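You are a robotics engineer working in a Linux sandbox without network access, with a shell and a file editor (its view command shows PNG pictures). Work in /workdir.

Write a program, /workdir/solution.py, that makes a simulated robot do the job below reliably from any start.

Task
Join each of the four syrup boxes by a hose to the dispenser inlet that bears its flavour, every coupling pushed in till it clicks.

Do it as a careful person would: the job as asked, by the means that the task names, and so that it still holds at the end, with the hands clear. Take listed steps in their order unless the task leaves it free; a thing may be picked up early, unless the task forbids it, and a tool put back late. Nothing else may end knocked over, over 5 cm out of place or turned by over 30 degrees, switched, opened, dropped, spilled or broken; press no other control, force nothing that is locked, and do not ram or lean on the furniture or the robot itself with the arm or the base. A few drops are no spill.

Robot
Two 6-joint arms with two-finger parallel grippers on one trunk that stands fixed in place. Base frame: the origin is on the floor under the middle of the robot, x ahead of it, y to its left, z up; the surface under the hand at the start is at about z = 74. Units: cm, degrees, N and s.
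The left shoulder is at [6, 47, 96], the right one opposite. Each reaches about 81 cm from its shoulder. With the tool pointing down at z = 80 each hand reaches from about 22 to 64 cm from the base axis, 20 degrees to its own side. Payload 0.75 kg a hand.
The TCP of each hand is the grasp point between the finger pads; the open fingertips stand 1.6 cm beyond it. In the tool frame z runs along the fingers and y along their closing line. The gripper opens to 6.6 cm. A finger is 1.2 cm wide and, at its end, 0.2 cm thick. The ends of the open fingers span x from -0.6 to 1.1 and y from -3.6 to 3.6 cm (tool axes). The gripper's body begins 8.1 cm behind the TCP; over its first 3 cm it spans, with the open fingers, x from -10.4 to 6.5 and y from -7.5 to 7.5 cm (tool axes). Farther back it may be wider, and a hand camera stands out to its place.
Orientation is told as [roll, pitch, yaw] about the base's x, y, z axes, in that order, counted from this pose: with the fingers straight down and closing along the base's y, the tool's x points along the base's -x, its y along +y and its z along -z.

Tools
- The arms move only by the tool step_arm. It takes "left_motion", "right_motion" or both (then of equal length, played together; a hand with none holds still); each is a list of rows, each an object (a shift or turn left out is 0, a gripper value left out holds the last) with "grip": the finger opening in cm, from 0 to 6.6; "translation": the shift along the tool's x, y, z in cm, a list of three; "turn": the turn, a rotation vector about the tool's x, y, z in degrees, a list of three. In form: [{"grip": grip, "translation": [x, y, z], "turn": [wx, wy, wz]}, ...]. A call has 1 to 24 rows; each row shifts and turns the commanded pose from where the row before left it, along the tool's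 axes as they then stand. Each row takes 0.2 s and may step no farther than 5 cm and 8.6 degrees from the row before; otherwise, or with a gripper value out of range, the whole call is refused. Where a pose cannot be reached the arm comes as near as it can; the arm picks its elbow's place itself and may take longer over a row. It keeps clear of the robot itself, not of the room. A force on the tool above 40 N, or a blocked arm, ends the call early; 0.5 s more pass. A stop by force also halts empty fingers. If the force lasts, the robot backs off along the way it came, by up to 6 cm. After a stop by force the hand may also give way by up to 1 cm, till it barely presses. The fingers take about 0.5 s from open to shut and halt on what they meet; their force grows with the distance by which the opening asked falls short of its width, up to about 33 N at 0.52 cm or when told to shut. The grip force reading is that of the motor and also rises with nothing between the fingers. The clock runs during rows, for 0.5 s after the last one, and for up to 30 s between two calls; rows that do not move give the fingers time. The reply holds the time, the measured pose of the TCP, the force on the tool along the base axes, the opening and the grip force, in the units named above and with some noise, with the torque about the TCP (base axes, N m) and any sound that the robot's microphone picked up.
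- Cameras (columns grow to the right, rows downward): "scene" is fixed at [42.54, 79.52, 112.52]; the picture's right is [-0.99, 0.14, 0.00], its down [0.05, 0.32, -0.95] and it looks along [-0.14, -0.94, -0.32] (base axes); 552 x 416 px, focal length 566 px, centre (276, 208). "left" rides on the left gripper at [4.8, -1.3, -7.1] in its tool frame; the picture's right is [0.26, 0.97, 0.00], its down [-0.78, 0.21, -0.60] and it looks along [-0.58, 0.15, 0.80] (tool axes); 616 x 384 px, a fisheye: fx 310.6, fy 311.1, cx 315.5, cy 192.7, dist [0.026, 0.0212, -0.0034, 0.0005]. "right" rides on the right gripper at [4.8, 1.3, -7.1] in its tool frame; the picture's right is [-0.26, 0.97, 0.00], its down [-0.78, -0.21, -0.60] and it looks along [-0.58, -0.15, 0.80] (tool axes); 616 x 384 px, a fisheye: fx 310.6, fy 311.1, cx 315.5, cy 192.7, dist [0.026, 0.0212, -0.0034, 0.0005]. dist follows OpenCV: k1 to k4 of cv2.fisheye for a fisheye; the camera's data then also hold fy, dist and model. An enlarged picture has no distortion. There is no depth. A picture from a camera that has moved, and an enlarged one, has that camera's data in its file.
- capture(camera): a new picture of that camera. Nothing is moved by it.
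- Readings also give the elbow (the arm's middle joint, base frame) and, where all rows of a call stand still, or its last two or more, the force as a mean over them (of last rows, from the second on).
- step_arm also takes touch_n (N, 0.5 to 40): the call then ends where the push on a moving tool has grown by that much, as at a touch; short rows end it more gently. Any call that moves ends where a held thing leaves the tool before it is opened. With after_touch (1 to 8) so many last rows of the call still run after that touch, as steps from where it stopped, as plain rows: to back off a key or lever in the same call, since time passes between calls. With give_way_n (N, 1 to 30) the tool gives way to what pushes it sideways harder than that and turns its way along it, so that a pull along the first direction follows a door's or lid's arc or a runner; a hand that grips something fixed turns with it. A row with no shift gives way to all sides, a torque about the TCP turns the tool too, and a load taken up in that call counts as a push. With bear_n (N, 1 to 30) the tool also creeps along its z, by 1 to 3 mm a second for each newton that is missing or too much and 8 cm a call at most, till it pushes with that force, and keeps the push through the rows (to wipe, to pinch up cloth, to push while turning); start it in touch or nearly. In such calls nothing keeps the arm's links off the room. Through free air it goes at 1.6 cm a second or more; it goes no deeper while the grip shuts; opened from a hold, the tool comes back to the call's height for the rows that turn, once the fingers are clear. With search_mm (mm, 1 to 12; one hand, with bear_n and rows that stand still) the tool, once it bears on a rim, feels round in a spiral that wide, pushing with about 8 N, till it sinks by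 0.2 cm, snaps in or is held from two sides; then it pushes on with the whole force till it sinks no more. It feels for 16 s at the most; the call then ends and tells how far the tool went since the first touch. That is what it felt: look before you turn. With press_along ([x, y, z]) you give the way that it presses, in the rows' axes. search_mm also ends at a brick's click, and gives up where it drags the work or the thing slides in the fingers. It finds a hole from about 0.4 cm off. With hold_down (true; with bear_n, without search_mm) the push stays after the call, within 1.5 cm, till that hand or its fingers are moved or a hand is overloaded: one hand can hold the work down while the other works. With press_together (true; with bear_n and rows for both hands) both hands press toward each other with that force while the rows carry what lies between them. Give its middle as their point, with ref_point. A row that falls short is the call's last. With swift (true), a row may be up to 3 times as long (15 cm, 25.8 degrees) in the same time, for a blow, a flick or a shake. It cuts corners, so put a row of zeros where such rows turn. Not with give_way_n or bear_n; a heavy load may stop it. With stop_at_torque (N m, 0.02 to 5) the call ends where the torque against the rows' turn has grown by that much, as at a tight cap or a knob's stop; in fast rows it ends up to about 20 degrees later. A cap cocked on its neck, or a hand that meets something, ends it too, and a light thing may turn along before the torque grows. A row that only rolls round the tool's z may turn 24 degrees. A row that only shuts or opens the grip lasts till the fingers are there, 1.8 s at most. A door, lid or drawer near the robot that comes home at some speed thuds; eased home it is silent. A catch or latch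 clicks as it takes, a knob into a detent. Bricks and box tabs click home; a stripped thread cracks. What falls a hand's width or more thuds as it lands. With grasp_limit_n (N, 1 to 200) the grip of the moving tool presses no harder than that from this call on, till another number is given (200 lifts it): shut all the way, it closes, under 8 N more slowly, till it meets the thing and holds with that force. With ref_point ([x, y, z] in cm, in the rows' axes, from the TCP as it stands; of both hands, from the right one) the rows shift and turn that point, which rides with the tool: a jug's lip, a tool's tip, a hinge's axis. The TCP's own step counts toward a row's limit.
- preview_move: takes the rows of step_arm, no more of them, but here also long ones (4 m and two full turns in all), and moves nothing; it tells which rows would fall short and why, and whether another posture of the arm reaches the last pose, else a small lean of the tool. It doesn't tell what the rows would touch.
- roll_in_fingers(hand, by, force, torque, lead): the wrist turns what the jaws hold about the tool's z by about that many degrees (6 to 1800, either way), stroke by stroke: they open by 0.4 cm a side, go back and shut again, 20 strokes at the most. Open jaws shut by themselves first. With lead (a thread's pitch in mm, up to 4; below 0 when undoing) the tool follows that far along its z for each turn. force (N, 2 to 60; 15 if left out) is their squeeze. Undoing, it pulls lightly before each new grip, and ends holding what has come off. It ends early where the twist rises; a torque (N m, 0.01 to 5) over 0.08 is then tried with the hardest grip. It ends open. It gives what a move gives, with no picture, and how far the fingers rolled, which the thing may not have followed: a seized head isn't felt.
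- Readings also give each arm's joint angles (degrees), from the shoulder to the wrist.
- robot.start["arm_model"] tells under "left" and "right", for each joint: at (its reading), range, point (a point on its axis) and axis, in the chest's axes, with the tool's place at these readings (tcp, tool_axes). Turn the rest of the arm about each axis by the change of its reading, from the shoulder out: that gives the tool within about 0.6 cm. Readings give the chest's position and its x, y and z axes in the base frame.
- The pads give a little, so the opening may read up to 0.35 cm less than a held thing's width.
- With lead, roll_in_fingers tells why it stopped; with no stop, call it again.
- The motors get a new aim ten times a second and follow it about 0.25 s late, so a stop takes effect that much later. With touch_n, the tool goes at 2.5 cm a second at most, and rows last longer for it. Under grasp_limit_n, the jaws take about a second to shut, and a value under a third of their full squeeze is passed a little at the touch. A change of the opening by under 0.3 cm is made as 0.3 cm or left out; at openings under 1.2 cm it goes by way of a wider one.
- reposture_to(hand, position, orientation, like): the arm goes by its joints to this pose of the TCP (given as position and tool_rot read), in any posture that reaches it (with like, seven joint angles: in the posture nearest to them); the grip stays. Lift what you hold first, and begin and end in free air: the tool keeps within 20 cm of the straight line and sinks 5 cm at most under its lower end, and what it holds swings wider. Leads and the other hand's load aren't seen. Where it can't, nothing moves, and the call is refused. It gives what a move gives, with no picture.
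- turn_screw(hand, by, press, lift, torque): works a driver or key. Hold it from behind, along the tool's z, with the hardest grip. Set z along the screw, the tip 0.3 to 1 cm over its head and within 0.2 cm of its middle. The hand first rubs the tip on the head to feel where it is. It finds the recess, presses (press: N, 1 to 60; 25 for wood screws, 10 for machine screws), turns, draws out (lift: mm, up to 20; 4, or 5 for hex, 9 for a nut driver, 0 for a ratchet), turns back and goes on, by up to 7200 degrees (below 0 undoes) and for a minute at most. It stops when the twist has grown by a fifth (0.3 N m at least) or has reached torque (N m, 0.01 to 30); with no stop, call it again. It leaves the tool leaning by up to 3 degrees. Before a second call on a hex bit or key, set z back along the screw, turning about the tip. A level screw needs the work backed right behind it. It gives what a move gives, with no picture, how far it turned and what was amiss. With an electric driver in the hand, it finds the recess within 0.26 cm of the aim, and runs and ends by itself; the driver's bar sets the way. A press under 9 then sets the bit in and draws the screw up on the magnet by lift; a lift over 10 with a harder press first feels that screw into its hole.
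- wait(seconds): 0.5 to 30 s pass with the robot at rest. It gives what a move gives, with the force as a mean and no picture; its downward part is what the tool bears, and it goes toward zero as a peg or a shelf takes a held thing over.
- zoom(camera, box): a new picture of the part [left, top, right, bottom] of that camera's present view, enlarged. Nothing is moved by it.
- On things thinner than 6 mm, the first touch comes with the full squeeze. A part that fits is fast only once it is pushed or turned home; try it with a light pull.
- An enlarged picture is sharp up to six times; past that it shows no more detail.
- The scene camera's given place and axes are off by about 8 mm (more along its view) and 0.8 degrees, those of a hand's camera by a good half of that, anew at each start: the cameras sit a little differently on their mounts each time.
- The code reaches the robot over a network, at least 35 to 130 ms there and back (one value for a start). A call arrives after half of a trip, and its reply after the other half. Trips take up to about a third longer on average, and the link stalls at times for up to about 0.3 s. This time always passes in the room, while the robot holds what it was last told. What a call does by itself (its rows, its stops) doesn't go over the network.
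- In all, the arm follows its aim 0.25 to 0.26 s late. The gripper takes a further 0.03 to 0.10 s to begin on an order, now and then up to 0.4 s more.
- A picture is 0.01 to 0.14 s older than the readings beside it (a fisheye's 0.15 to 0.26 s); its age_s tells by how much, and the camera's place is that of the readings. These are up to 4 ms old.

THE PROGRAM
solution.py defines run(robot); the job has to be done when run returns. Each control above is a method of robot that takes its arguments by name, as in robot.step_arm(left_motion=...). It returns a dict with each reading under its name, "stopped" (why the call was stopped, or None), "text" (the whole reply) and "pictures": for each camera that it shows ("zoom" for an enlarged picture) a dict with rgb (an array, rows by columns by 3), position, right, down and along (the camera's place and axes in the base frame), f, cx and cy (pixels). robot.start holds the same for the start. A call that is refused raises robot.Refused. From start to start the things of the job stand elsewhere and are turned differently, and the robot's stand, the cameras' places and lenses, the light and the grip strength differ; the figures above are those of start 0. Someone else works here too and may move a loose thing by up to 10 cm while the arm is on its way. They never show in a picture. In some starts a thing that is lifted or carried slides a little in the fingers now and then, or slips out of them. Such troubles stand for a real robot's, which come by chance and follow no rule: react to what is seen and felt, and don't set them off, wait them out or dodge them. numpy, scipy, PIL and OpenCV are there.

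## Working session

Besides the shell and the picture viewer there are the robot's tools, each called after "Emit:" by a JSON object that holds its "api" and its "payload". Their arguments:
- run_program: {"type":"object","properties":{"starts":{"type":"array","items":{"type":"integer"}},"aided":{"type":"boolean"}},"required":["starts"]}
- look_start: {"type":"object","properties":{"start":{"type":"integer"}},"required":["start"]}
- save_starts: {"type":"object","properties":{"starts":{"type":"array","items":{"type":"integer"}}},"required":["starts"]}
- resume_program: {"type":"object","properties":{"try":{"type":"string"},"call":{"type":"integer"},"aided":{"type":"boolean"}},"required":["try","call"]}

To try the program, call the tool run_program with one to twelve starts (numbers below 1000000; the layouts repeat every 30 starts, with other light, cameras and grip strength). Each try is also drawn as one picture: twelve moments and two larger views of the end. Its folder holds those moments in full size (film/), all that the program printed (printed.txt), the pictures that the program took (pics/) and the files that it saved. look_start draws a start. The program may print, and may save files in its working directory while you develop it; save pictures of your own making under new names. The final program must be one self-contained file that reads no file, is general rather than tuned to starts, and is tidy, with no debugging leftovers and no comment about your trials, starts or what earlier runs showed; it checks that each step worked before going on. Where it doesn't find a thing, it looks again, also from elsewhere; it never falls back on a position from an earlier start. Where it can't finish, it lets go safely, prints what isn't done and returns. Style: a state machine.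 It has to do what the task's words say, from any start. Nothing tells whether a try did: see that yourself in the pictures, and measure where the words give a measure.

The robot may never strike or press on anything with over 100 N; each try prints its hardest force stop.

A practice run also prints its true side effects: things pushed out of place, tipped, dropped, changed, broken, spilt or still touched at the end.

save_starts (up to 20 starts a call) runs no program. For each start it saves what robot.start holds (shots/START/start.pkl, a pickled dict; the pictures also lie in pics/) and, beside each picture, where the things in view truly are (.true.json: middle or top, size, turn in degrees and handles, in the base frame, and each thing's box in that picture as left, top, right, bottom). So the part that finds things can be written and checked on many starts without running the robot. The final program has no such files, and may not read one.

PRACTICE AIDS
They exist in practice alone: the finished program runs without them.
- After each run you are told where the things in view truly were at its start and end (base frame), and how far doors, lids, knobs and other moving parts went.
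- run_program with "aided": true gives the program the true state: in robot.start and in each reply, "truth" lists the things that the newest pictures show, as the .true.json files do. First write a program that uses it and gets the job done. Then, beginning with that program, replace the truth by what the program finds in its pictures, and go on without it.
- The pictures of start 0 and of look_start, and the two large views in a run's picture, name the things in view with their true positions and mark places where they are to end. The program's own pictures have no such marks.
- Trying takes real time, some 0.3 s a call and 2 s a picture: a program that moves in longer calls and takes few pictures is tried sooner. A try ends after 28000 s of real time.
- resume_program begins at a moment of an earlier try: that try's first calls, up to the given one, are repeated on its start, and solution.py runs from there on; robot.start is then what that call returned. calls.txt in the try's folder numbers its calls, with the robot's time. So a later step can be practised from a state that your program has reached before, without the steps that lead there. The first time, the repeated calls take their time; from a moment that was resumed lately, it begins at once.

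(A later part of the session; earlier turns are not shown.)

View /workdir/tmp/v.png

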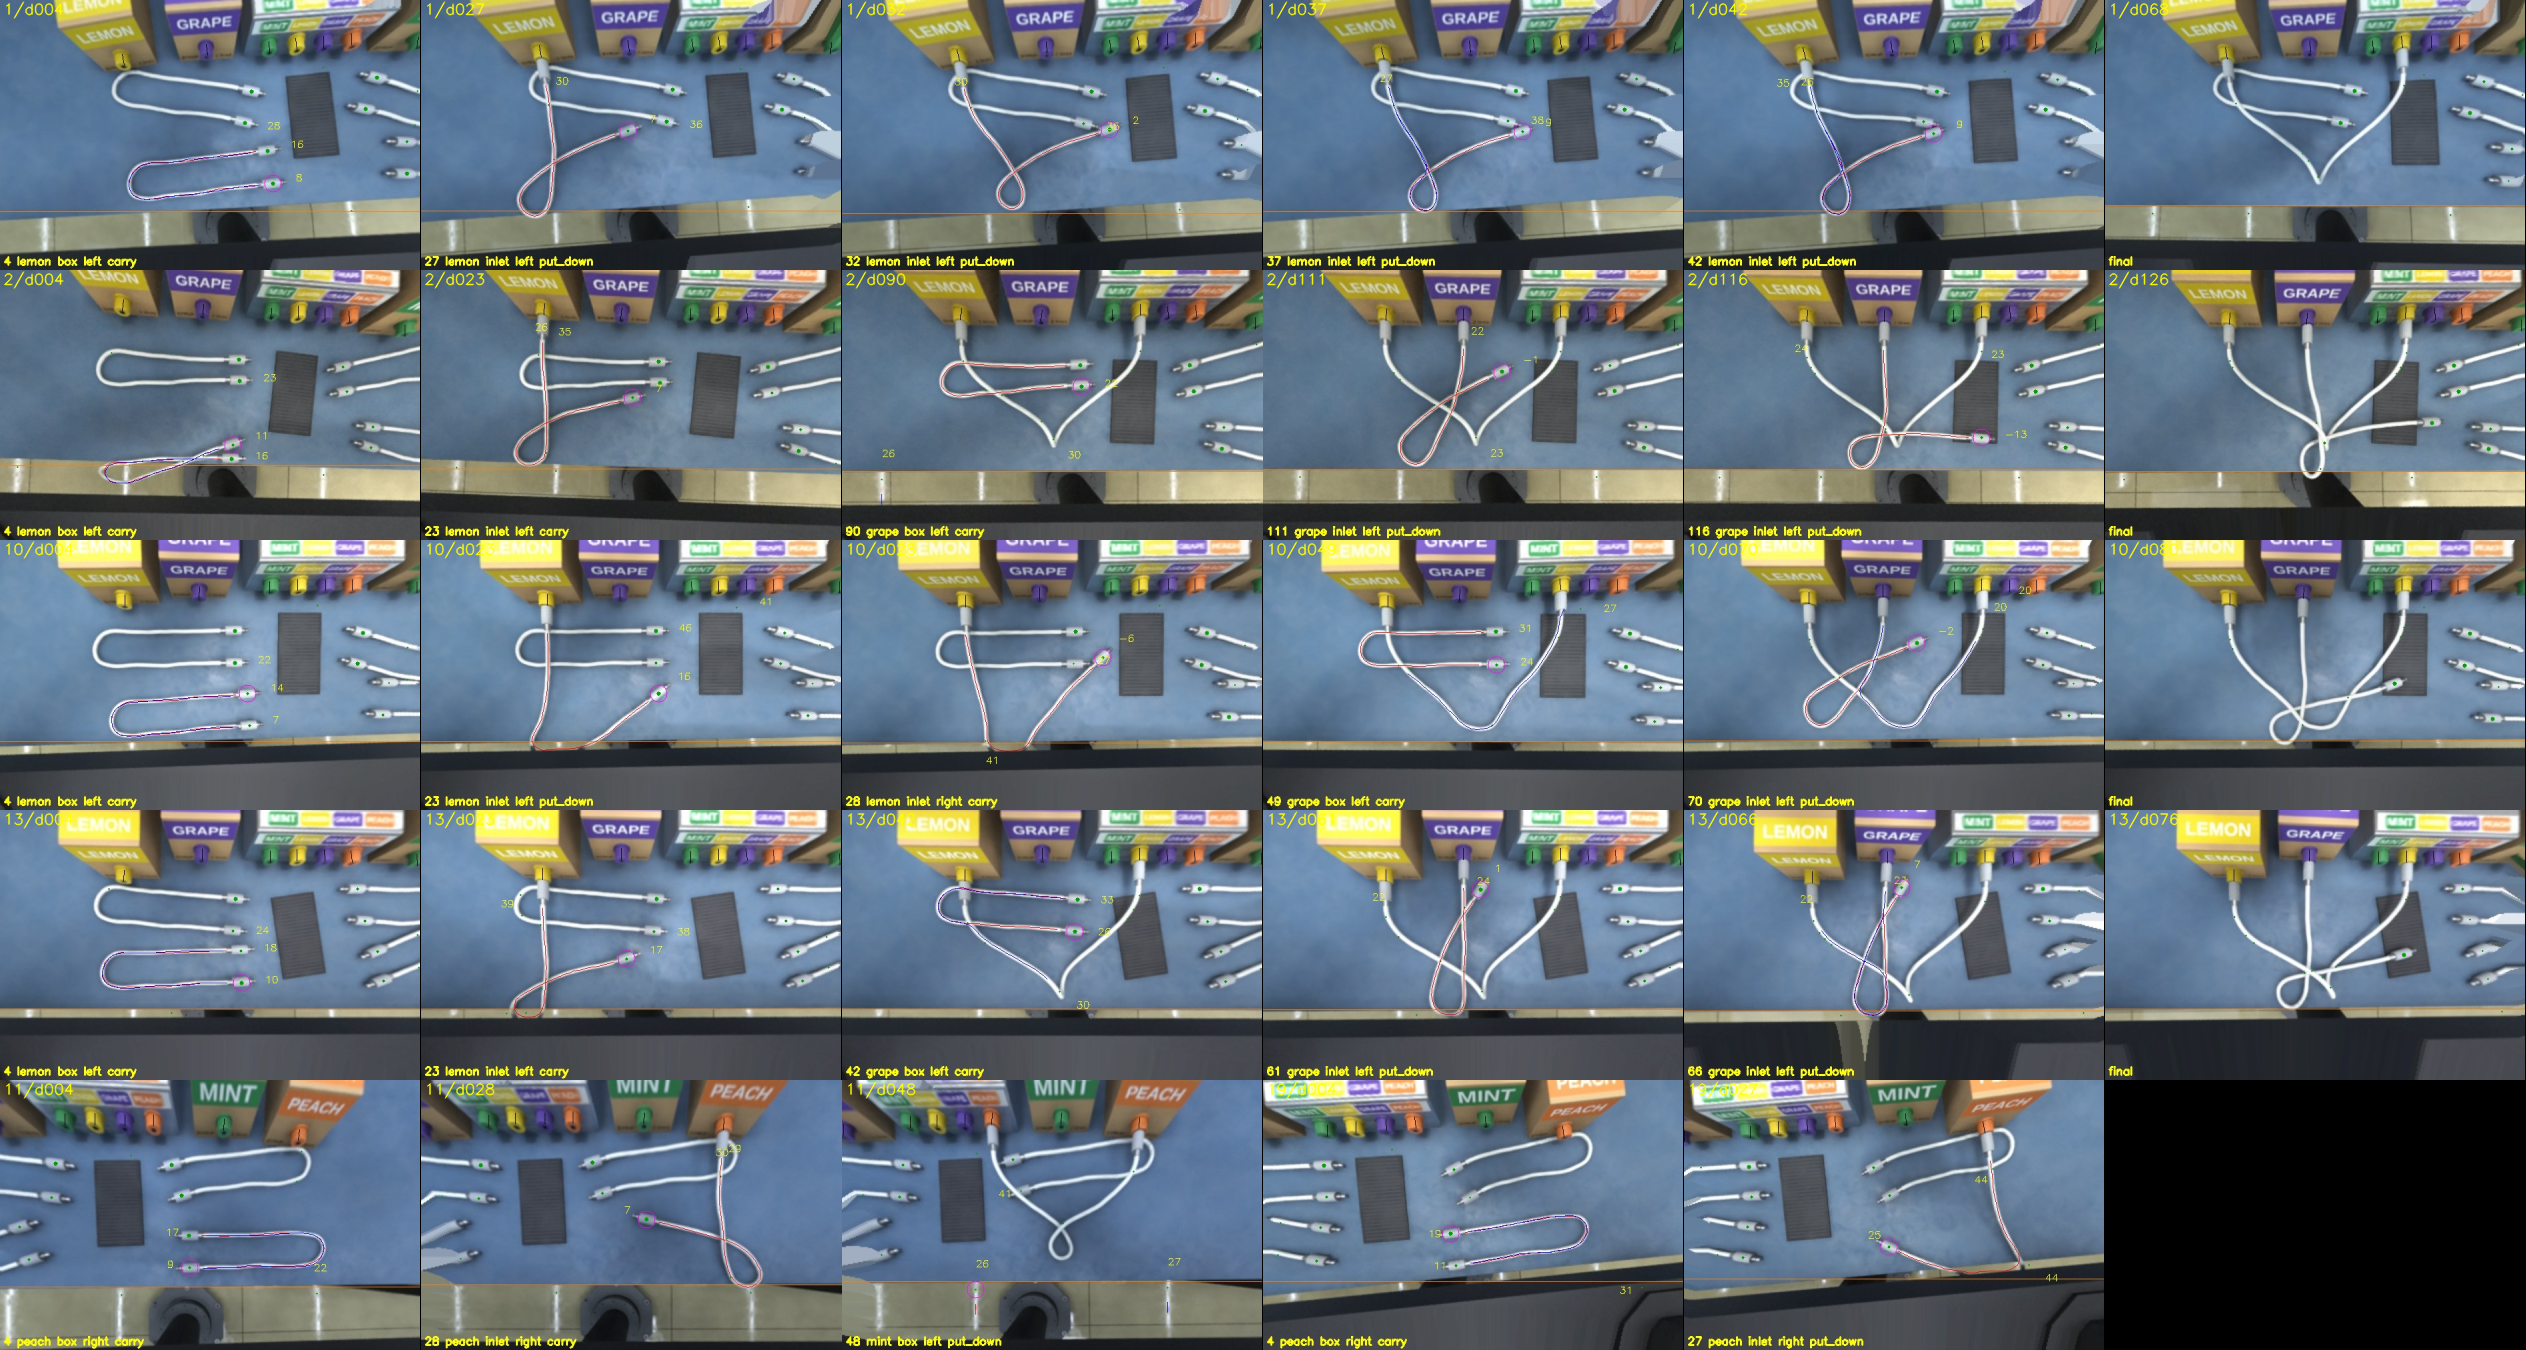

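```bash
cd /workdir/dev; wc -l parts/*; cat build.sh; cat parts/a_head.py parts/b_vision.py
```

```text
  107 parts/a_head.py
  263 parts/b_vision.py
  173 parts/c_arm.py
  223 parts/d_map.py
  316 parts/e_plan.py
  244 parts/f_hand.py
  223 parts/g_job.py
 1549 total
#!/bin/bash
# build.sh [extra files...] -> solution.py
cd /workdir; cat dev/parts/*.py "$@" > solution.py
"""Joins each syrup box by a hose to the dispenser inlet of its flavour.

Units are cm, N and radians; places are in the base frame unless a name says otherwise.
"""
import itertools
from dataclasses import dataclass
from typing import NamedTuple

import cv2
import numpy as np
from scipy import ndimage
from scipy.spatial.distance import cdist
from scipy.spatial.transform import Rotation

TABLE = 74.0
SOCKET_HEIGHT = TABLE + 4.2
CARRY_HEIGHT = TABLE + 15
X, Y, UP = np.eye(3)


class Setback(Exception):
    """A step did not work; the job goes on from a new look at the table."""


# ------------------------------------------------------------------ geometry

def unit(v):
    return v / np.linalg.norm(v, axis=-1, keepdims=True)


def turn(rotation_vector):
    return Rotation.from_rotvec(rotation_vector).as_matrix()


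def turn_vector(matrix):
    return Rotation.from_matrix(matrix).as_rotvec()


def turn_between(a, b):
    """The smallest rotation that takes the direction a to b."""
    normal = np.cross(a, b)
    sine = np.linalg.norm(normal) + 1e-12
    return turn(normal / sine * np.arctan2(sine, a @ b))


def heading(angle):
    return np.array([np.cos(angle), np.sin(angle), 0.0])


def axes_along(axis):
    """Rows: the axis, the level direction to its left, and the one above both."""
    left = unit(np.cross(UP, axis))
    return np.array([axis, left, np.cross(axis, left)])


def grid(*ranges):
    return np.stack(np.meshgrid(*ranges, indexing='ij'), -1).reshape(-1, len(ranges))


class Pose(NamedTuple):
    """A place of the TCP; the columns of `axes` are the tool's axes."""
    position: np.ndarray
    axes: np.ndarray

    def shifted(self, by):
        return Pose(self.position + by, self.axes)

    def raised_to(self, height):
        return self.shifted(max(0, height - self.position[2]) * UP)

    def turned(self, rotation, pivot):
        return Pose(pivot + rotation @ (self.position - pivot), rotation @ self.axes)

    def to_base(self, points):
        return self.position + points @ self.axes.T

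    def to_tool(self, points):
        return (points - self.position) @ self.axes


class Line(NamedTuple):
    """A round part: its front end, and the axis from there into the part."""
    origin: np.ndarray
    axis: np.ndarray

    def at(self, distance):
        return self.origin + distance * self.axis

    def shifted(self, by):
        return Line(self.origin + by, self.axis)

    def to_base(self, pose):
        return Line(pose.to_base(self.origin), pose.axes @ self.axis)

    def to_tool(self, pose):
        return Line(pose.to_tool(self.origin), self.axis @ pose.axes)


HAND_DOWN = np.diag([-1.0, 1.0, -1.0])


def hand_axes(forward, tilt, roll=0.0):
    """Tool axes for a hand that faces `forward`, leans back by `tilt` and to its right by `roll` degrees."""
    lean = turn(np.radians(roll) * X) @ turn(-np.radians(tilt) * Y)
    return axes_along(forward).T @ lean @ HAND_DOWN


# ------------------------------------------------------------------ pictures and outline fitting

class Picture:
    """An image with the model of the camera that took it."""

    def __init__(self, data):
        self.rgb = data['rgb']
        self.size = np.array(self.rgb.shape[1::-1])
        self.eye = np.array(data['position'], float)
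        self.axes = np.array([data['right'], data['down'], data['along']], float)
        self.focal = np.array([data['f'], data.get('fy', data['f'])])
        self.centre = np.array([data['cx'], data['cy']])
        self.fisheye = data['dist'] if data.get('model') == 'fisheye' else None
        self.log = np.log(cv2.GaussianBlur(self.rgb.astype('f4'), (0, 0), 0.8) + 15)
        self.clear = np.pad(np.ones(self.size[::-1] - 8, bool), 4)

    def project(self, points):
        local = (points - self.eye) @ self.axes.T
        sideways, ahead = local[..., :2], local[..., 2:]
        if self.fisheye is None:
            return self.centre + self.focal * sideways / np.maximum(ahead, 1e-3)
        radius = np.linalg.norm(sideways, axis=-1, keepdims=True) + 1e-9
        angle = np.arctan2(radius, ahead)
        bent = angle * np.polyval([*self.fisheye[::-1], 1], angle ** 2)
        return self.centre + self.focal * sideways * bent / radius

    def ray(self, pixels):
        sideways = (np.asarray(pixels) - self.centre) / self.focal
        bent = np.linalg.norm(sideways, axis=-1, keepdims=True) + 1e-9
        angle = np.arctan(bent)
        for _ in range(0 if self.fisheye is None else 6):
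            angle = bent / np.polyval([*self.fisheye[::-1], 1], angle ** 2)
        return np.concatenate([sideways / bent * np.sin(angle), np.cos(angle)], -1) @ self.axes

    def point(self, pixels, height):
        """Where the rays of these pixels come down to a height."""
        rays = self.ray(pixels)
        return self.eye + rays * (self.eye[2] - height) / np.maximum(-rays[..., 2:], 0.05)

    def shows(self, pixels):
        column, row = np.moveaxis(np.clip(pixels, 0, self.size - 1).astype(int), -1, 0)
        return self.clear[row, column]

    def leave_out(self, fingers, pose):
        """Marks the pixels that show the fingers."""
        pixels = np.indices(self.size).T + 0.5
        self.clear &= ~fingers.hide(pose.to_tool(self.eye), self.ray(pixels) @ pose.axes)

    def pixels_per_cm(self, point):
        return np.linalg.norm(self.project(point + 0.1 * self.axes[0]) - self.project(point)) * 10


def sample(image, pixels):
    """Values of an image at a two-dimensional array of places."""
    return cv2.remap(image, (pixels - 0.5).astype('f4'), None, cv2.INTER_LINEAR, borderMode=cv2.BORDER_REPLICATE)


@dataclass
class Lathe:
    """A turned shape, given by pairs (distance from its front end, radius)."""
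    middle: float
    profile: list
    rims: list
    flanks: list

    def hides(self, line, eye, points):
        """Which of the points lie behind this shape as seen from the eye."""
        steps = np.r_[0.03, np.arange(0.06, 7, 0.07)][:, None]
        local = (points[:, None] + steps * unit(eye - points)[:, None] - line.origin) @ axes_along(line.axis).T
        lengths, radii = np.array(self.profile).T
        radius = np.interp(local[..., 0], lengths + 1e-6 * np.arange(len(lengths)), radii, left=0, right=0)
        return (np.hypot(local[..., 1], local[..., 2]) < radius - 0.004).any(1)

    def outline(self, line, eye):
        """Points of the visible edges, and the edges' directions there."""
        frame = axes_along(line.axis)
        seen_from = frame @ (eye - line.origin)
        facing = np.arctan2(seen_from[2], seen_from[1])
        rows = []
        around = facing + (np.arange(40) + 0.5) * np.pi / 20
        for length, radius in self.rims:
            rows += [(length, radius * np.cos(a), radius * np.sin(a), 0, -np.sin(a), np.cos(a)) for a in around]
        for first, last, radius in self.flanks:
            half = np.arccos(min(1, radius / np.hypot(*seen_from[1:])))
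            for a, length in itertools.product((facing - half, facing + half), np.arange(first, last, 0.12)):
                rows.append((length, radius * np.cos(a), radius * np.sin(a), 1, 0, 0))
        rows = np.array(rows)
        points, tangents = line.origin + rows[:, :3] @ frame, rows[:, 3:] @ frame
        visible = ~self.hides(line, eye, points)
        return points[visible], tangents[visible]


SOCKET = Lathe(middle=1.1,
               profile=[(0, 1.15), (0.1, 1.25), (1.8, 1.25), (1.8, 1.49), (2.2, 1.49)],
               rims=[(0, 0.52), (0, 1.15), (0.1, 1.25), (1.8, 1.25), (1.8, 1.49), (2.2, 1.49)],
               flanks=[(0.2, 1.8, 1.25)])
COUPLING = Lathe(middle=3.1,
                 profile=[(0, 0.29), (0.12, 0.385), (1.48, 0.385), (1.48, 0.8), (1.58, 0.9), (4.59, 0.9), (4.69, 0.8),
                          (4.69, 0.6), (5.7, 0.53), (5.7, 0.4), (6.7, 0.4)],
                 rims=[(0.12, 0.385), (1.58, 0.9), (4.59, 0.9), (4.69, 0.8), (5.7, 0.53)],
                 flanks=[(1.64, 2.05, 0.9), (2.2, 4.1, 0.92), (4.2, 4.59, 0.9)])
SOCKET_LENGTH = 2.2
STEM_LENGTH = 1.48
COUPLING_LENGTH = 5.7


class Fingers:
    """The two fingers as the hand's camera sees them, in the tool's axes."""
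    # One finger, shut: its knuckle, down its rear edge, across its tip and up its front edge.
    CORNERS = np.array([(1.8, 6, -2.7), (1.8, 2.05, -2.7), (1.45, 1.53, -1.47), (0.8, 0.18, 1.66),
                        (0.63, 0.02, 1.67), (-0.19, 0.02, 1.67), (-1.25, 0.31, -1.44)])
    middle = 0.0

    def __init__(self, opening):
        self.corners = {side: (self.CORNERS + opening / 2 * Y) * [1, side, 1] for side in (1, -1)}

    def outline(self, line, eye):
        edges = [(corners[i], corners[i + 1]) for corners in self.corners.values() for i in (2, 4, 5)]
        rows = [(a + along * unit(b - a), unit(b - a)) for a, b in edges
                for along in np.arange(0.1, np.linalg.norm(b - a) - 0.05, 0.12)]
        return line.origin + np.array(rows)[:, 0], np.array(rows)[:, 1]

    def hide(self, eye, rays):
        hidden = False
        for side, corners in self.corners.items():
            normals = -side * unit(np.cross(corners[:-1] - eye, corners[1:] - eye))
            knuckle, _, rear, _, tip, front = np.moveaxis(rays @ normals.T > -0.012, -1, 0)
            hidden = hidden | (knuckle | rear) & tip & front
        return hidden


# The share of an outline that has to meet edges for a fit to count.
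LEAST_SHARE = 0.5


def edge_normals(picture, points, tangents):
    pixels = picture.project(points)
    along = unit(picture.project(points + 0.01 * tangents) - pixels)
    return pixels, np.c_[-along[:, 1], along[:, 0]]


def likely_lines(picture, shape, guess, shifts, axes, blur):
    """The shifted and turned guesses whose outlines agree best with the picture's edges, the best first."""
    middle = guess.at(shape.middle)
    sigma = blur * picture.pixels_per_cm(middle)
    smooth = cv2.GaussianBlur(picture.log, (0, 0), max(0.5, sigma / 3))
    dx, dy = (cv2.Sobel(smooth, -1, *order, scale=sigma / 8) for order in ((1, 0), (0, 1)))
    tensor = np.dstack([(dx * dx - dy * dy).sum(2), 2 * (dx * dy).sum(2), (dx * dx + dy * dy).sum(2)])
    tensor = cv2.GaussianBlur(tensor[..., :2] / (tensor[..., 2:] + 0.015) * picture.clear[..., None], (0, 0), sigma)
    tensor -= cv2.GaussianBlur(tensor, (0, 0), 3 * sigma)
    found = []
    for axis in axes:
        line = Line(middle - shape.middle * axis, axis)
        points, tangents = (part[::2] for part in shape.outline(line, picture.eye))
        nx, ny = edge_normals(picture, points, tangents)[1].T
        pixels = picture.project(points + shifts[:, None])
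        scores = sample(tensor, pixels).reshape(len(shifts), -1) @ np.c_[nx * nx - ny * ny, 2 * nx * ny].ravel() / len(points)
        best = []
        for i in np.argsort(-scores)[:100]:
            if len(best) < 3 and all(np.linalg.norm(shifts[i] - shifts[j]) > 8 * blur for j in best):
                best.append(i)
        found += [(scores[i], line.shifted(shifts[i])) for i in best]
    return [line for _, line in sorted(found, key=lambda item: -item[0])]


def nearest_edges(picture, pixels, normals, reach):
    """For each pixel the offset of the clearest edge nearby along its normal, and whether there is one."""
    offsets = np.arange(-reach - 2, reach + 2.1, 0.5)
    across = pixels[:, None] + normals[:, None] * offsets[:, None]
    along = normals[:, None, ::-1] * [2, -2]
    values = sum(sample(picture.log, across + side * along) for side in (-1, 0, 1)) / 3
    slope, offsets = np.linalg.norm(values[:, 4:] - values[:, :-4], axis=2), offsets[3:-3]
    before, here, after = slope[:, :-2], slope[:, 1:-1], slope[:, 2:]
    merit = ((here > before) & (here >= after)) * np.minimum(here, 0.3) * np.exp(-(offsets / reach) ** 2)
    best = np.arange(len(pixels)), merit.argmax(1)
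    fraction = 0.25 * (after - before)[best] / np.maximum((2 * here - before - after)[best], 1e-6)
    return offsets[best[1]] + fraction, (merit[best] > 0) & (here[best] > 0.05)


def refine(picture, shape, line, fixed_axis=False, covered=None):
    """Fits the shape's outline to the edges; returns its line and the share of the outline that met one."""
    scale = picture.pixels_per_cm(line.at(1))
    damping = np.diag([2, 2, 2] + [1e9 if fixed_axis else 50] * 2)
    share = 0.0
    for reach in np.maximum(np.array([0.14, 0.1, 0.07, 0.05, 0.035, 0.025, 0.025]) * scale, 2):
        points, tangents = shape.outline(line, picture.eye)
        usable = picture.shows(picture.project(points))
        if covered is not None:
            usable &= ~covered(points)
        if usable.sum() < 0.35 * len(points):
            return line, 0.0
        points = points[usable]
        pixels, normals = edge_normals(picture, points, tangents[usable])
        offsets, present = nearest_edges(picture, pixels, normals, reach)
        pivots = axes_along(line.axis)[1:]
        moves = [*np.eye(3), *(np.cross(pivot, points - line.origin) for pivot in pivots)]
        slopes = np.array([((picture.project(points + 1e-3 * move) - pixels) * normals).sum(1) for move in moves]) * 1e3
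        change = np.zeros(5)
        for _ in range(6):
            misses = offsets - change @ slopes
            weighted = slopes * present / (1 + (misses / max(reach / 4, 0.6)) ** 2)
            change = np.linalg.solve(weighted @ slopes.T + damping, weighted @ offsets)
        line = Line(line.origin + change[:3], turn(change[3:] @ pivots) @ line.axis)
        share = np.mean(present & (np.abs(misses) < 1))
    return line, share


def locate(picture, shape, guess, shifts, axes, blur=0.07, **options):
    """The best fit of the shape among the shifts and axes around the guess, and its share of met edges."""
    best = guess, 0.0
    for count, start in enumerate(likely_lines(picture, shape, guess, shifts, axes, blur)[:12]):
        best = max(best, refine(picture, shape, start, **options), key=lambda fit: fit[1])
        if count >= 2 and best[1] > 0.75:
            break
    # A fit that is only half good has often taken one rim for the next.
    for nudge in (0.15, -0.15, 0.3, -0.3, 0.6, -0.6, 0.15, -0.15):
        if 0.35 < best[1] < 0.75:
            best = max(best, refine(picture, shape, best[0].shifted(nudge * best[0].axis), **options), key=lambda fit: fit[1])
    return best


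def shifts_in_view(picture, point, sideways, deep, step=0.1):
    """Shifts of a point: finely across the line of sight, coarsely along it."""
    across = np.arange(-sideways, sideways + 1e-6, step)
    return grid(np.arange(-deep, deep + 1e-6, 0.5), across, across) @ axes_along(unit(point - picture.eye))


def axes_near(axis, yaws=(0,), pitches=(0,)):
    _, left, up = axes_along(axis)
    return [turn(np.radians(yaw * up + pitch * left)) @ axis for yaw in yaws for pitch in pitches]


# ------------------------------------------------------------------ sockets

# Colours as log(red / green), log(blue / green).
FLAVOURS = {'lemon': (0.17, -1.5), 'grape': (0.3, 0.85), 'mint': (-0.9, -0.4), 'peach': (0.65, -0.8)}


def colour_likeness(picture, flavour):
    colour = np.array(FLAVOURS[flavour], 'f4')
    chroma = (picture.log[..., ::2] - picture.log[..., 1:2]) / (colour @ colour)
    return np.clip(chroma @ colour - 1.5 * np.abs(chroma @ (colour[::-1] * [1, -1])), 0, 1).astype('f4') * picture.clear


def colour_spots(picture, flavour, pixels_per_cm, least):
    """The pixels of the socket-sized spots of a flavour's colour, the clearest first."""
    likeness = colour_likeness(picture, flavour)
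    inner, outer = (cv2.GaussianBlur(likeness, (0, 0), width * pixels_per_cm) for width in (0.8, 1.6))
    contrast = inner - outer
    peaks = np.argwhere((contrast > least) & (contrast == ndimage.maximum_filter(contrast, int(3 * pixels_per_cm))))
    return [peak[::-1] + 0.5 for peak in sorted(peaks, key=lambda peak: -contrast[tuple(peak)])]


def fit_socket(picture, flavour, middle, axis, yaws, deep):
    """The socket of this flavour whose middle lies near the given one, or None."""
    level = unit(axis * [1, 1, 0])
    line, share = locate(picture, SOCKET, Line(middle - SOCKET.middle * level, level),
                         shifts_in_view(picture, middle, 1.5, deep), axes_near(level, yaws, (-4, 4)))
    note('  fit', line, share)
    face = line.origin + 0.85 * np.array([heading(a) for a in np.arange(0, 6.2, 0.3)])[:, [2, 0, 1]] @ axes_along(line.axis)
    coloured = np.median(sample(colour_likeness(picture, flavour), picture.project(face[None]))) > 0.2
    return line if coloured and share > LEAST_SHARE else None
```

```bash
cd /workdir/dev; cat parts/c_arm.py parts/d_map.py
```

```text
# ------------------------------------------------------------------ the arms

# The hand's housing, its rail, the motor with the wrist, and the camera: from and to along each of the tool's axes.
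HAND_BODY = np.concatenate([grid(*(np.linspace(low, high, int((high - low) / 2.5) + 2) for low, high in part)) for part in (
    [(-10.4, -5), (-2.4, 2.4), (-14, -9.3)], [(-3, 3), (-7.5, 7.5), (-10.5, -7.6)],
    [(-3.3, 3), (-3, 3), (-28, -10)], [(3.5, 7), (-3.3, 3.3), (-10, -6.5)])])


class Arm:
    """One arm: its kinematics, its newest readings and the pose that it is told to keep."""
    JOINTS = [0, 1, 3, 4, 5, 6]
    STIFFNESS = np.array([75, 230, 250, 55, 90, 17]) * 100.0
    REACH = 58.5
    LEAST_WRIST_BEND = np.radians(14)
    TRUNK_FRONT, TRUNK_TOP = 16.8, 90

    def __init__(self, robot, name):
        self.robot, self.name = robot, name
        self.side = 1 if name == 'left' else -1
        model = robot.start['arm_model'][name]
        chest = Pose(np.array(robot.start['chest position']), np.array(robot.start['chest axes']).T)
        self.home_angles = np.radians(model['at'])[self.JOINTS]
        self.limits = np.radians(model['range'])[self.JOINTS]
        self.pivots = chest.to_base(np.array(model['point'])[self.JOINTS])
        self.hinges = unit(np.array(model['axis'])[self.JOINTS] @ chest.axes.T)
        self.home = Pose(chest.to_base(np.array(model['tcp'])), chest.axes @ np.array(model['tool_axes']).T)
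        self.shoulder = self.pivots[1]
        self.wrist = self.home.to_tool(self.pivots[4])
        self.clicks = 0
        self.read(robot.start)
        self.aim = self.pose
        self.camera = self.pose.to_tool(np.array(robot.start['pictures'][name]['position']))
        self.camera_error, self.calibrated = np.zeros(3), False

    def read(self, reply):
        self.reply = reply
        self.clicks += 'snap' in reply['text']
        rotation = Rotation.from_euler('xyz', reply[self.name + '_tool_rot'], degrees=True).as_matrix()
        self.pose = Pose(np.array(reply[self.name + '_position']), rotation @ HAND_DOWN)
        self.angles = np.radians(reply[self.name + '_joint angles'])[self.JOINTS]
        self.opening = reply[self.name + '_opening']

    def forward(self, angles):
        """The tool's pose and the Jacobian at these joint angles."""
        rotation, shift, hinges, pivots = np.eye(3), np.zeros(3), [], []
        steps = turn(self.hinges * (angles - self.home_angles)[:, None])
        for hinge, pivot, step in zip(self.hinges, self.pivots, steps):
            hinges.append(rotation @ hinge)
            pivots.append(rotation @ pivot + shift)
            rotation = rotation @ step
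            shift = pivots[-1] - rotation @ pivot
        pose = Pose(rotation @ self.home.position + shift, rotation @ self.home.axes)
        return pose, np.c_[np.cross(hinges, pose.position - pivots), hinges].T

    def solve(self, pose):
        """The joint angles for a pose, with the elbow up and the wrist bent downward."""
        angles = self.home_angles.copy()
        now, wanted = self.pivots[4] - self.shoulder, pose.to_base(self.wrist) - self.shoulder
        angles[0] += self.hinges[0, 2] * (np.arctan2(wanted[1], wanted[0]) - np.arctan2(now[1], now[0]))
        for _ in range(6):
            reached, jacobian = self.forward(angles)
            wrist = reached.to_base(self.wrist)
            slopes = jacobian[:3, :3] + np.cross(jacobian[3:, :3].T, wrist - reached.position).T
            angles[:3] += np.clip(np.linalg.solve(slopes, self.shoulder + wanted - wrist), -0.6, 0.6)
        angles[3:] = 0
        straight, jacobian = self.forward(angles)
        forearm, hinge, fingers = jacobian[3:, 3:].T
        frame = np.array([forearm, hinge, np.cross(forearm, hinge)])
        rest = frame @ pose.axes @ straight.axes.T @ frame.T
        angles[3:] = Rotation.from_matrix(rest).as_euler('XYX') * [1, 1, np.sign(forearm @ fingers)]
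        return angles

    def stretch(self, pose):
        return np.linalg.norm(pose.to_base(self.wrist) - self.shoulder)

    def reaches(self, pose, spare=0.0):
        x, _, z = pose.to_base(HAND_BODY).T
        blocked = (x < self.TRUNK_FRONT + 0.4 * spare) & (z < self.TRUNK_TOP) | (z < TABLE + 1.5)
        if blocked.any() or not 22 < self.stretch(pose) < self.REACH - spare:
            return False
        angles = self.solve(pose)
        within = (angles > self.limits[:, 0] + 0.1) & (angles < self.limits[:, 1] - 0.1)
        return within.all() and angles[4] > self.LEAST_WRIST_BEND + np.radians(3 * spare)

    def route(self, start, goal):
        """Poses along a smooth motion of the joints that does not sag below the straight way."""
        first, last = self.solve(start), self.solve(goal)
        count = int(np.degrees(np.abs(last - first).max()) / 4) + 1
        poses = []
        for share in np.arange(1, count) / count:
            height = start.position[2] + share * (goal.position[2] - start.position[2])
            poses.append(self.forward(first + share * (last - first))[0].raised_to(height))
        return poses + [goal]

    def follow(self, poses, step=4.5, grip=None, **options):
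        """Goes straight from pose to pose. Any stop but an awaited touch is a setback."""
        rows, aims = [], [self.aim]
        for goal in poses:
            start = aims[-1]
            shift, spin = goal.position - start.position, turn_vector(start.axes.T @ goal.axes)
            count = int(max(np.linalg.norm(shift) / step, np.linalg.norm(spin) / np.radians(1.8 * step))) + 1
            for _ in range(count):
                rows.append({'translation': list(shift @ aims[-1].axes / count), 'turn': list(np.degrees(spin) / count)})
                aims.append(Pose(aims[-1].position + shift / count, aims[-1].axes @ turn(spin / count)))
        rows.append({})
        if grip is not None:
            rows[0]['grip'] = grip
        for first in range(0, len(rows), 24):
            self.read(self.robot.step_arm(**{self.name + '_motion': rows[first:first + 24]}, **options))
            if 'lies on the row' in self.reply['text']:
                way = unit(aims[-1].position - aims[0].position)
                self.aim = aims[0].shifted((self.pose.position - aims[0].position) @ way * way)
                return
            if self.reply['stopped'] or 'out of reach' in self.reply['text']:
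                note('STOP', self.name, self.reply['text'], self.pose.position, aims[-1].position)
                self.aim = self.pose
                raise Setback(self.reply['stopped'] or 'a pose is out of reach')
        self.aim = aims[-1]

    def travel(self, goal, **options):
        self.follow(self.route(self.aim, goal), **options)

    def correct(self, goal, **options):
        """Moves the aim by what the readings lack of the goal, which makes up for friction and sag."""
        aim = Pose(self.aim.position + goal.position - self.pose.position, goal.axes @ self.pose.axes.T @ self.aim.axes)
        self.follow([aim], step=1.5, **options)

    def renew_aim(self):
        """Tells the robot the aim outright, since rows only add to an aim that stops may have changed."""
        angles = Rotation.from_matrix(self.aim.axes @ HAND_DOWN).as_euler('xyz', degrees=True)
        self.read(self.robot.reposture_to(hand=self.name, position=list(self.aim.position), orientation=list(angles),
                                          like=self.reply[self.name + '_joint angles']))

    def grip(self, opening, **options):
        self.follow([], grip=opening, **options)

    def lag(self):
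        """By how much friction and load keep each joint from its aim."""
        return self.solve(self.aim) - self.solve(self.pose)

    def pressing(self, pose, lag, force, point):
        """The aim at which the soft joints, held at this pose and lagging so, exert this force through this point."""
        angles = self.solve(pose)
        torques = self.forward(angles)[1].T @ np.r_[force, np.cross(point - pose.position, force)]
        return self.forward(angles + lag + torques / self.STIFFNESS)[0]

    def calibrate_camera(self):
        """Learns from a picture of the open fingers where the camera really sits on the hand."""
        picture = Picture(self.robot.capture(camera=self.name)['pictures'][self.name])
        picture.eye, picture.axes = self.pose.to_tool(picture.eye), picture.axes @ self.pose.axes
        shifts = grid(*[np.arange(-1.8, 1.81, 0.15)] * 3)
        line, share = locate(picture, Fingers(self.opening), Line(np.zeros(3), X), shifts, [X], 0.12, fixed_axis=True)
        if share > 0.6:
            self.camera, self.camera_error, self.calibrated = picture.eye - line.origin, line.origin, True
        note('  camera', self.name, line.origin, share)

    def develop(self, data):
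        picture = Picture(data)
        picture.eye -= self.pose.axes @ self.camera_error
        picture.leave_out(Fingers(self.opening), self.pose)
        return picture

    def picture(self):
        return self.develop(self.robot.capture(camera=self.name)['pictures'][self.name])

    def close_up(self, overview, point, radius):
        """An enlarged picture of the surroundings of a point in the overview."""
        half = np.clip(radius * overview.pixels_per_cm(point), 52, 150)
        centre = np.clip(overview.project(point), half, overview.size - half)
        box = [int(value) for value in (*(centre - half), *(centre + half))]
        return self.develop(self.robot.zoom(camera=self.name, box=box)['pictures']['zoom'])


# ------------------------------------------------------------------ a map of the hoses

def join_views(pictures):
    """Turns pictures taken from one spot so that each agrees with the one before."""
    finder, matcher = cv2.SIFT_create(contrastThreshold=0.02), cv2.BFMatcher(crossCheck=True)
    features = [finder.detectAndCompute(picture.rgb, picture.clear.astype('u1')) for picture in pictures]
    for i in range(1, len(pictures)):
        (known_points, known), (new_points, new) = features[i - 1], features[i]
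        if min(len(known_points), len(new_points)) < 10:
            continue
        pairs = np.array([(known_points[match.queryIdx].pt, new_points[match.trainIdx].pt)
                          for match in matcher.match(known, new)]) + 0.5
        wanted = unit(pictures[i - 1].point(pairs[:, 0], TABLE + 2) - pictures[i].eye)
        seen = pictures[i].ray(pairs[:, 1])
        correction, over_table = np.eye(3), wanted[:, 0] > -0.1
        for tolerance in np.radians([7, 3, 1.5, 0.7, 0.35]):
            agree = over_table & (np.linalg.norm(seen @ correction.T - wanted, axis=1) < tolerance)
            if agree.sum() >= 6:
                correction = Rotation.align_vectors(wanted[agree], seen[agree])[0].as_matrix()
        pictures[i].axes = pictures[i].axes @ correction.T


def disc(diameter):
    return cv2.getStructuringElement(cv2.MORPH_ELLIPSE, (int(diameter) | 1,) * 2)


class Map:
    """A level plane as the pictures show it, between two corners; columns run along x and rows along y."""
    CELL = 0.2

    def __init__(self, pictures, low, high, height):
        self.low, self.height = np.array(low[:2]), height
        size = ((np.array(high[:2]) - self.low) / self.CELL).astype(int)
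        self.points = self.point(np.indices(size).T + 0.5)
        total, weights = 0, 1e-9
        for picture in pictures:
            pixels = picture.project(self.points)
            weight = sample(cv2.distanceTransform(picture.clear.astype('u1'), cv2.DIST_L2, 3), pixels) ** 4
            total, weights = total + weight[..., None] * sample(picture.rgb, pixels), weights + weight
        self.clear = weights > 0.5
        nearest = ndimage.distance_transform_edt(~self.clear, return_distances=False, return_indices=True)
        self.log = np.log(total / weights[..., None] + 15).astype('f4')[tuple(nearest)]

    def point(self, cells):
        return np.concatenate([self.low + self.CELL * cells, np.full(cells[..., :1].shape, self.height)], -1)

    def value(self, image, points):
        cells = (points[..., :2] - self.low) / self.CELL
        return sample(image, cells.reshape(-1, cells.shape[-2], 2)).reshape(points.shape[:-1] + image.shape[2:])


def front_direction(area, flavour, socket):
    """The axis of a socket, from the level edges of the coloured label above it."""
    likeness = cv2.GaussianBlur(colour_likeness(area, flavour), (0, 0), 1.5)
    dy, dx = np.gradient(likeness)
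    near = (np.abs(area.points - socket - [8, 0, 0]) < [5.5, 12, 1]).all(2)
    slants = np.degrees(np.arctan(dy[near] / (dx[near] + 1e-9)))
    votes, edges = np.histogram(slants, 71, (-35.5, 35.5), weights=np.hypot(dx, dy)[near] ** 2)
    return heading(np.radians(edges[ndimage.gaussian_filter1d(votes, 2).argmax()] + 0.5))


def front_spots(area):
    """The coloured spots on a map at the sockets' height that have no other, such as a label's, in front of them."""
    spots = [(flavour, area.point(spot)) for flavour in FLAVOURS for spot in colour_spots(area, flavour, 1 / area.CELL, 0.11)]
    return [(flavour, point) for flavour, point in spots
            if not any(point[0] - other[0] > max(2, 0.6 * abs(point[1] - other[1])) for _, other in spots)]


def find_sockets(area):
    """The spouts of the boxes and the inlets that the map shows, by flavour and kind."""
    spots, sockets = front_spots(area), {}
    for flavour, point in spots:
        in_row = any(name != flavour and 3.5 < np.linalg.norm(other - point) < 7 for name, other in spots)
        sockets.setdefault((flavour, 'inlet' if in_row else 'box'), point)
    row = sorted((point for (_, kind), point in sockets.items() if kind == 'inlet'), key=lambda point: point[1])
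    if len(row) < 3:
        raise Setback('the inlets are not in sight')
    for (flavour, kind), point in sockets.items():
        axis = front_direction(area, flavour, point) if kind == 'box' else unit(np.cross(row[-1] - row[0], UP))
        sockets[flavour, kind] = Line(point - SOCKET.middle * axis, axis)
    return sockets


def track_sockets(area, known):
    """The known sockets where the map shows them, and the keys of those it does show; the others shift with the rest."""
    spots = front_spots(area)
    shifts = {key: [point - line.at(SOCKET.middle) for flavour, point in spots if flavour == key[0]] for key, line in known.items()}
    small = [shift for options in shifts.values() for shift in options if np.linalg.norm(shift) < 7]
    if len(small) < 2:
        raise Setback('the sockets are not in sight')
    common = np.median(small, 0)
    sockets, seen = {}, set()
    for key, line in known.items():
        # A box may have been moved aside; a spot that lies farther back is its label.
        near = [shift for shift in shifts[key] if np.linalg.norm(shift - common) < (12 if key[1] == 'box' else 2.5)
                and (shift - common)[0] < 3]
        sockets[key] = line.shifted(min(near, key=lambda shift: np.linalg.norm(shift - common), default=common))
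        seen.update([key] if near else [])
    return sockets, seen


class Hose(NamedTuple):
    """A way that a hose may run from a known end to a coupling."""
    path: np.ndarray
    end: Line
    cost: float


class HoseMap(Map):
    """Where the white hoses and their couplings lie."""
    ANGLES = np.radians(np.arange(0, 360, 7.5))

    def __init__(self, pictures, low, high):
        super().__init__(pictures, low, high, TABLE + 0.7)
        self.eye = pictures[-1].eye
        grey = cv2.GaussianBlur(self.log.min(2), (0, 0), 0.5)
        ground = cv2.morphologyEx(cv2.medianBlur(grey, 5), cv2.MORPH_CLOSE, disc(0.6 / self.CELL))
        lighter = grey - cv2.morphologyEx(ground, cv2.MORPH_OPEN, disc(4.4 / self.CELL))
        contrast = np.maximum(cv2.GaussianBlur(cv2.dilate(lighter, disc(2.6 / self.CELL)), (0, 0), 3), 0.45)
        self.white = np.clip(2 * lighter / contrast - 0.5, 0, 1) * self.clear
        xx, xy, yy = (-6 * ndimage.gaussian_filter(grey, 1.3, order=order) / contrast for order in ((0, 2), (1, 1), (2, 0)))
        self.ridges = np.dstack([(xx + yy) / 2, (yy - xx) / 2, -xy])
        self.beige = cv2.medianBlur(255 * (self.log[..., 0] - self.log[..., 2] > 0.2).astype('u1'), 25) > 0
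        self.coupling_scores = np.array([self.coupling_score(angle) for angle in self.ANGLES])

    def image_of(self, point):
        """Where a raised point shows on the map."""
        return self.eye + (point - self.eye) * (self.eye[2] - self.height) / (self.eye[2] - point[2])

    def coupling_score(self, angle):
        """For each cell, how much it looks like the middle of a coupling whose hose leaves at this angle."""
        offsets = (np.indices((55, 55)).T - 27) * self.CELL
        along, aside = offsets @ heading(angle)[:2], np.abs(offsets @ heading(angle + np.pi / 2)[:2])
        kernel = 0
        for first, last, inner, outer, weight in COUPLING_ZONES:
            zone = np.clip(np.min([along - first, last - along, aside - inner, outer - aside], 0) / self.CELL + 0.5, 0, 1)
            kernel = kernel + weight * zone / zone.sum()
        return cv2.filter2D(self.white, -1, kernel.astype('f4')) - 0.3 - 0.4 * self.beige

    def score(self, coupling):
        """How much the map looks like this coupling."""
        sector = round(np.arctan2(*coupling.axis[1::-1]) / self.ANGLES[1]) % len(self.ANGLES)
        return self.value(self.coupling_scores[sector], coupling.at(COUPLING.middle)[None, None]).item()

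    def couplings(self, least):
        """The couplings with at least this score, the clearest first."""
        best = self.coupling_scores.max(0)
        peaks = [tuple(peak) for peak in np.argwhere((best > least) & (best == cv2.dilate(best, disc(2.6 / self.CELL))))]
        return [lying(self.points[peak], heading(self.ANGLES[self.coupling_scores[(..., *peak)].argmax()]))
                for peak in sorted(peaks, key=lambda peak: -best[peak])]

    def follow(self, coupling):
        """The likely ways of the hose that leaves this coupling: a beam search in steps of 1 cm."""
        rear = coupling.at(COUPLING_LENGTH)
        seen = self.image_of(rear)
        length = HOSE_LENGTH + 0.7 * (rear - seen) @ coupling.axis
        aside, bend = grid(np.arange(-1.2, 1.3, 0.2), np.radians([-15, 0, 15])).T
        points = seen + aside[:, None] * axes_along(coupling.axis)[1]
        angles, costs = np.arctan2(*coupling.axis[1::-1]) + bend, aside ** 2
        bends, steps, arrivals = np.radians([-30, -23, -17, -12, -7, -3, 0, 3, 7, 12, 17, 23, 30]), [], []
        while len(steps) < length + 7:
            angles = angles[:, None] + bends
            ways = np.dstack([np.cos(angles), np.sin(angles), 0 * angles])
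            points = points[:, None] + ways
            mean, cosine, sine = np.moveaxis(self.value(self.ridges, points), -1, 0)
            ridge = np.clip(0.5 * mean + 1.5 * (cosine * np.cos(2 * angles) + sine * np.sin(2 * angles)), 0, 1)
            white = (self.value(self.white, points) + self.value(self.white, points - ways / 2)) / 2
            costs = (costs[:, None] + 1.5 * (1 - white) + (1 - ridge) + 6 * bends ** 2).ravel()
            points, ways, angles = points.reshape(-1, 3), ways.reshape(-1, 3), angles.ravel()
            sectors = np.round(angles / self.ANGLES[1]).astype(int)
            order = np.argsort(costs)
            states = np.round(points[order, :2] / 0.3) @ [1e6, 1e3] + sectors[order] % len(self.ANGLES)
            kept = order[np.sort(np.unique(states, return_index=True)[1])[:3000]]
            points, ways, angles, costs = points[kept], ways[kept], angles[kept], costs[kept]
            steps.append((points, kept // len(bends)))
            if len(steps) > length - 7:
                middles = points + (COUPLING_LENGTH - COUPLING.middle) * ways
                columns, rows = np.clip((middles[:, :2] - self.low) / self.CELL, 0, np.array(self.white.shape[::-1]) - 1).astype(int).T
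                scores = self.coupling_scores[(sectors[kept] + len(self.ANGLES) // 2) % len(self.ANGLES), rows, columns]
                totals = costs - 0.2 * len(steps) + UNLIKENESS * (1 - scores) + 0.15 * (len(steps) - length) ** 2
                arrivals += [(totals[i], len(steps), i, lying(middles[i], -ways[i])) for i in np.flatnonzero(scores > 0.35)]
        hoses = []
        for total, count, index, end in sorted(arrivals, key=lambda arrival: arrival[0]):
            if len(hoses) < 6 and not any(same_coupling(end, other) for other in [coupling] + [hose.end for hose in hoses]):
                path = []
                for points, parents in steps[count - 1::-1]:
                    path.append(points[index])
                    index = parents[index]
                hoses.append(Hose(np.array(path[::-1]), end, total))
        return hoses

    def offset_from(self, earlier, point):
        """How far the surroundings of a point of an earlier map lie off on this one, and how alike they look."""
        reach = 5.6
        around = (np.indices(np.array(self.white.shape[::-1]) + 2 * round(reach / self.CELL)).T + 0.5) - reach / self.CELL
        now, fits = cv2.GaussianBlur(self.white, (0, 0), 2), []
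        for angle in np.radians([-8, -4, 0, 4, 8]):
            points = point + (self.point(around) - point) @ turn(angle * UP)
            before = cv2.GaussianBlur(earlier.value(earlier.white, points), (0, 0), 2)
            likeness = np.nan_to_num(cv2.matchTemplate(before, now, cv2.TM_CCOEFF_NORMED, mask=self.clear.astype('f4')))
            offsets = reach - self.CELL * np.indices(likeness.shape[::-1]).T
            likeness -= 0.003 * (offsets ** 2).sum(2)
            fits.append((likeness.max(), *offsets.reshape(-1, 2)[likeness.argmax()]))
        likeness, *offset = max(fits)
        return np.array([*offset, 0]), likeness


def lying(middle, axis):
    return Line(np.r_[middle[:2], TABLE + 0.9] - COUPLING.middle * axis, axis)


def same_coupling(a, b):
    offset = (a.at(COUPLING.middle) - b.at(COUPLING.middle)) @ axes_along(a.axis).T
    return abs(offset[0]) < 3 and abs(offset[1]) < 1.2 and a.axis @ b.axis > 0.7


HOSE_LENGTH = 54
# What it costs to take for a coupling something that is wholly unlike one, and to do without a traced way.
UNLIKENESS, UNTRACED = 14, 22
# Around a coupling's middle: from, to (toward the hose), inner, outer (to either side), weight of whiteness there.
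COUPLING_ZONES = [(-1.3, 1.3, -1, 0.4, 0.3), (-1.3, 1.3, 0.4, 0.8, 0.7), (-1.3, 1.3, 1.25, 1.7, -0.4),
                  (-2.9, -2.1, -1, 1.0, -0.5), (-4.4, -3.4, -1, 0.7, -0.2), (1.9, 3.2, 0.6, 1.0, -0.6), (3, 5, -1, 0.3, 0.3)]
```

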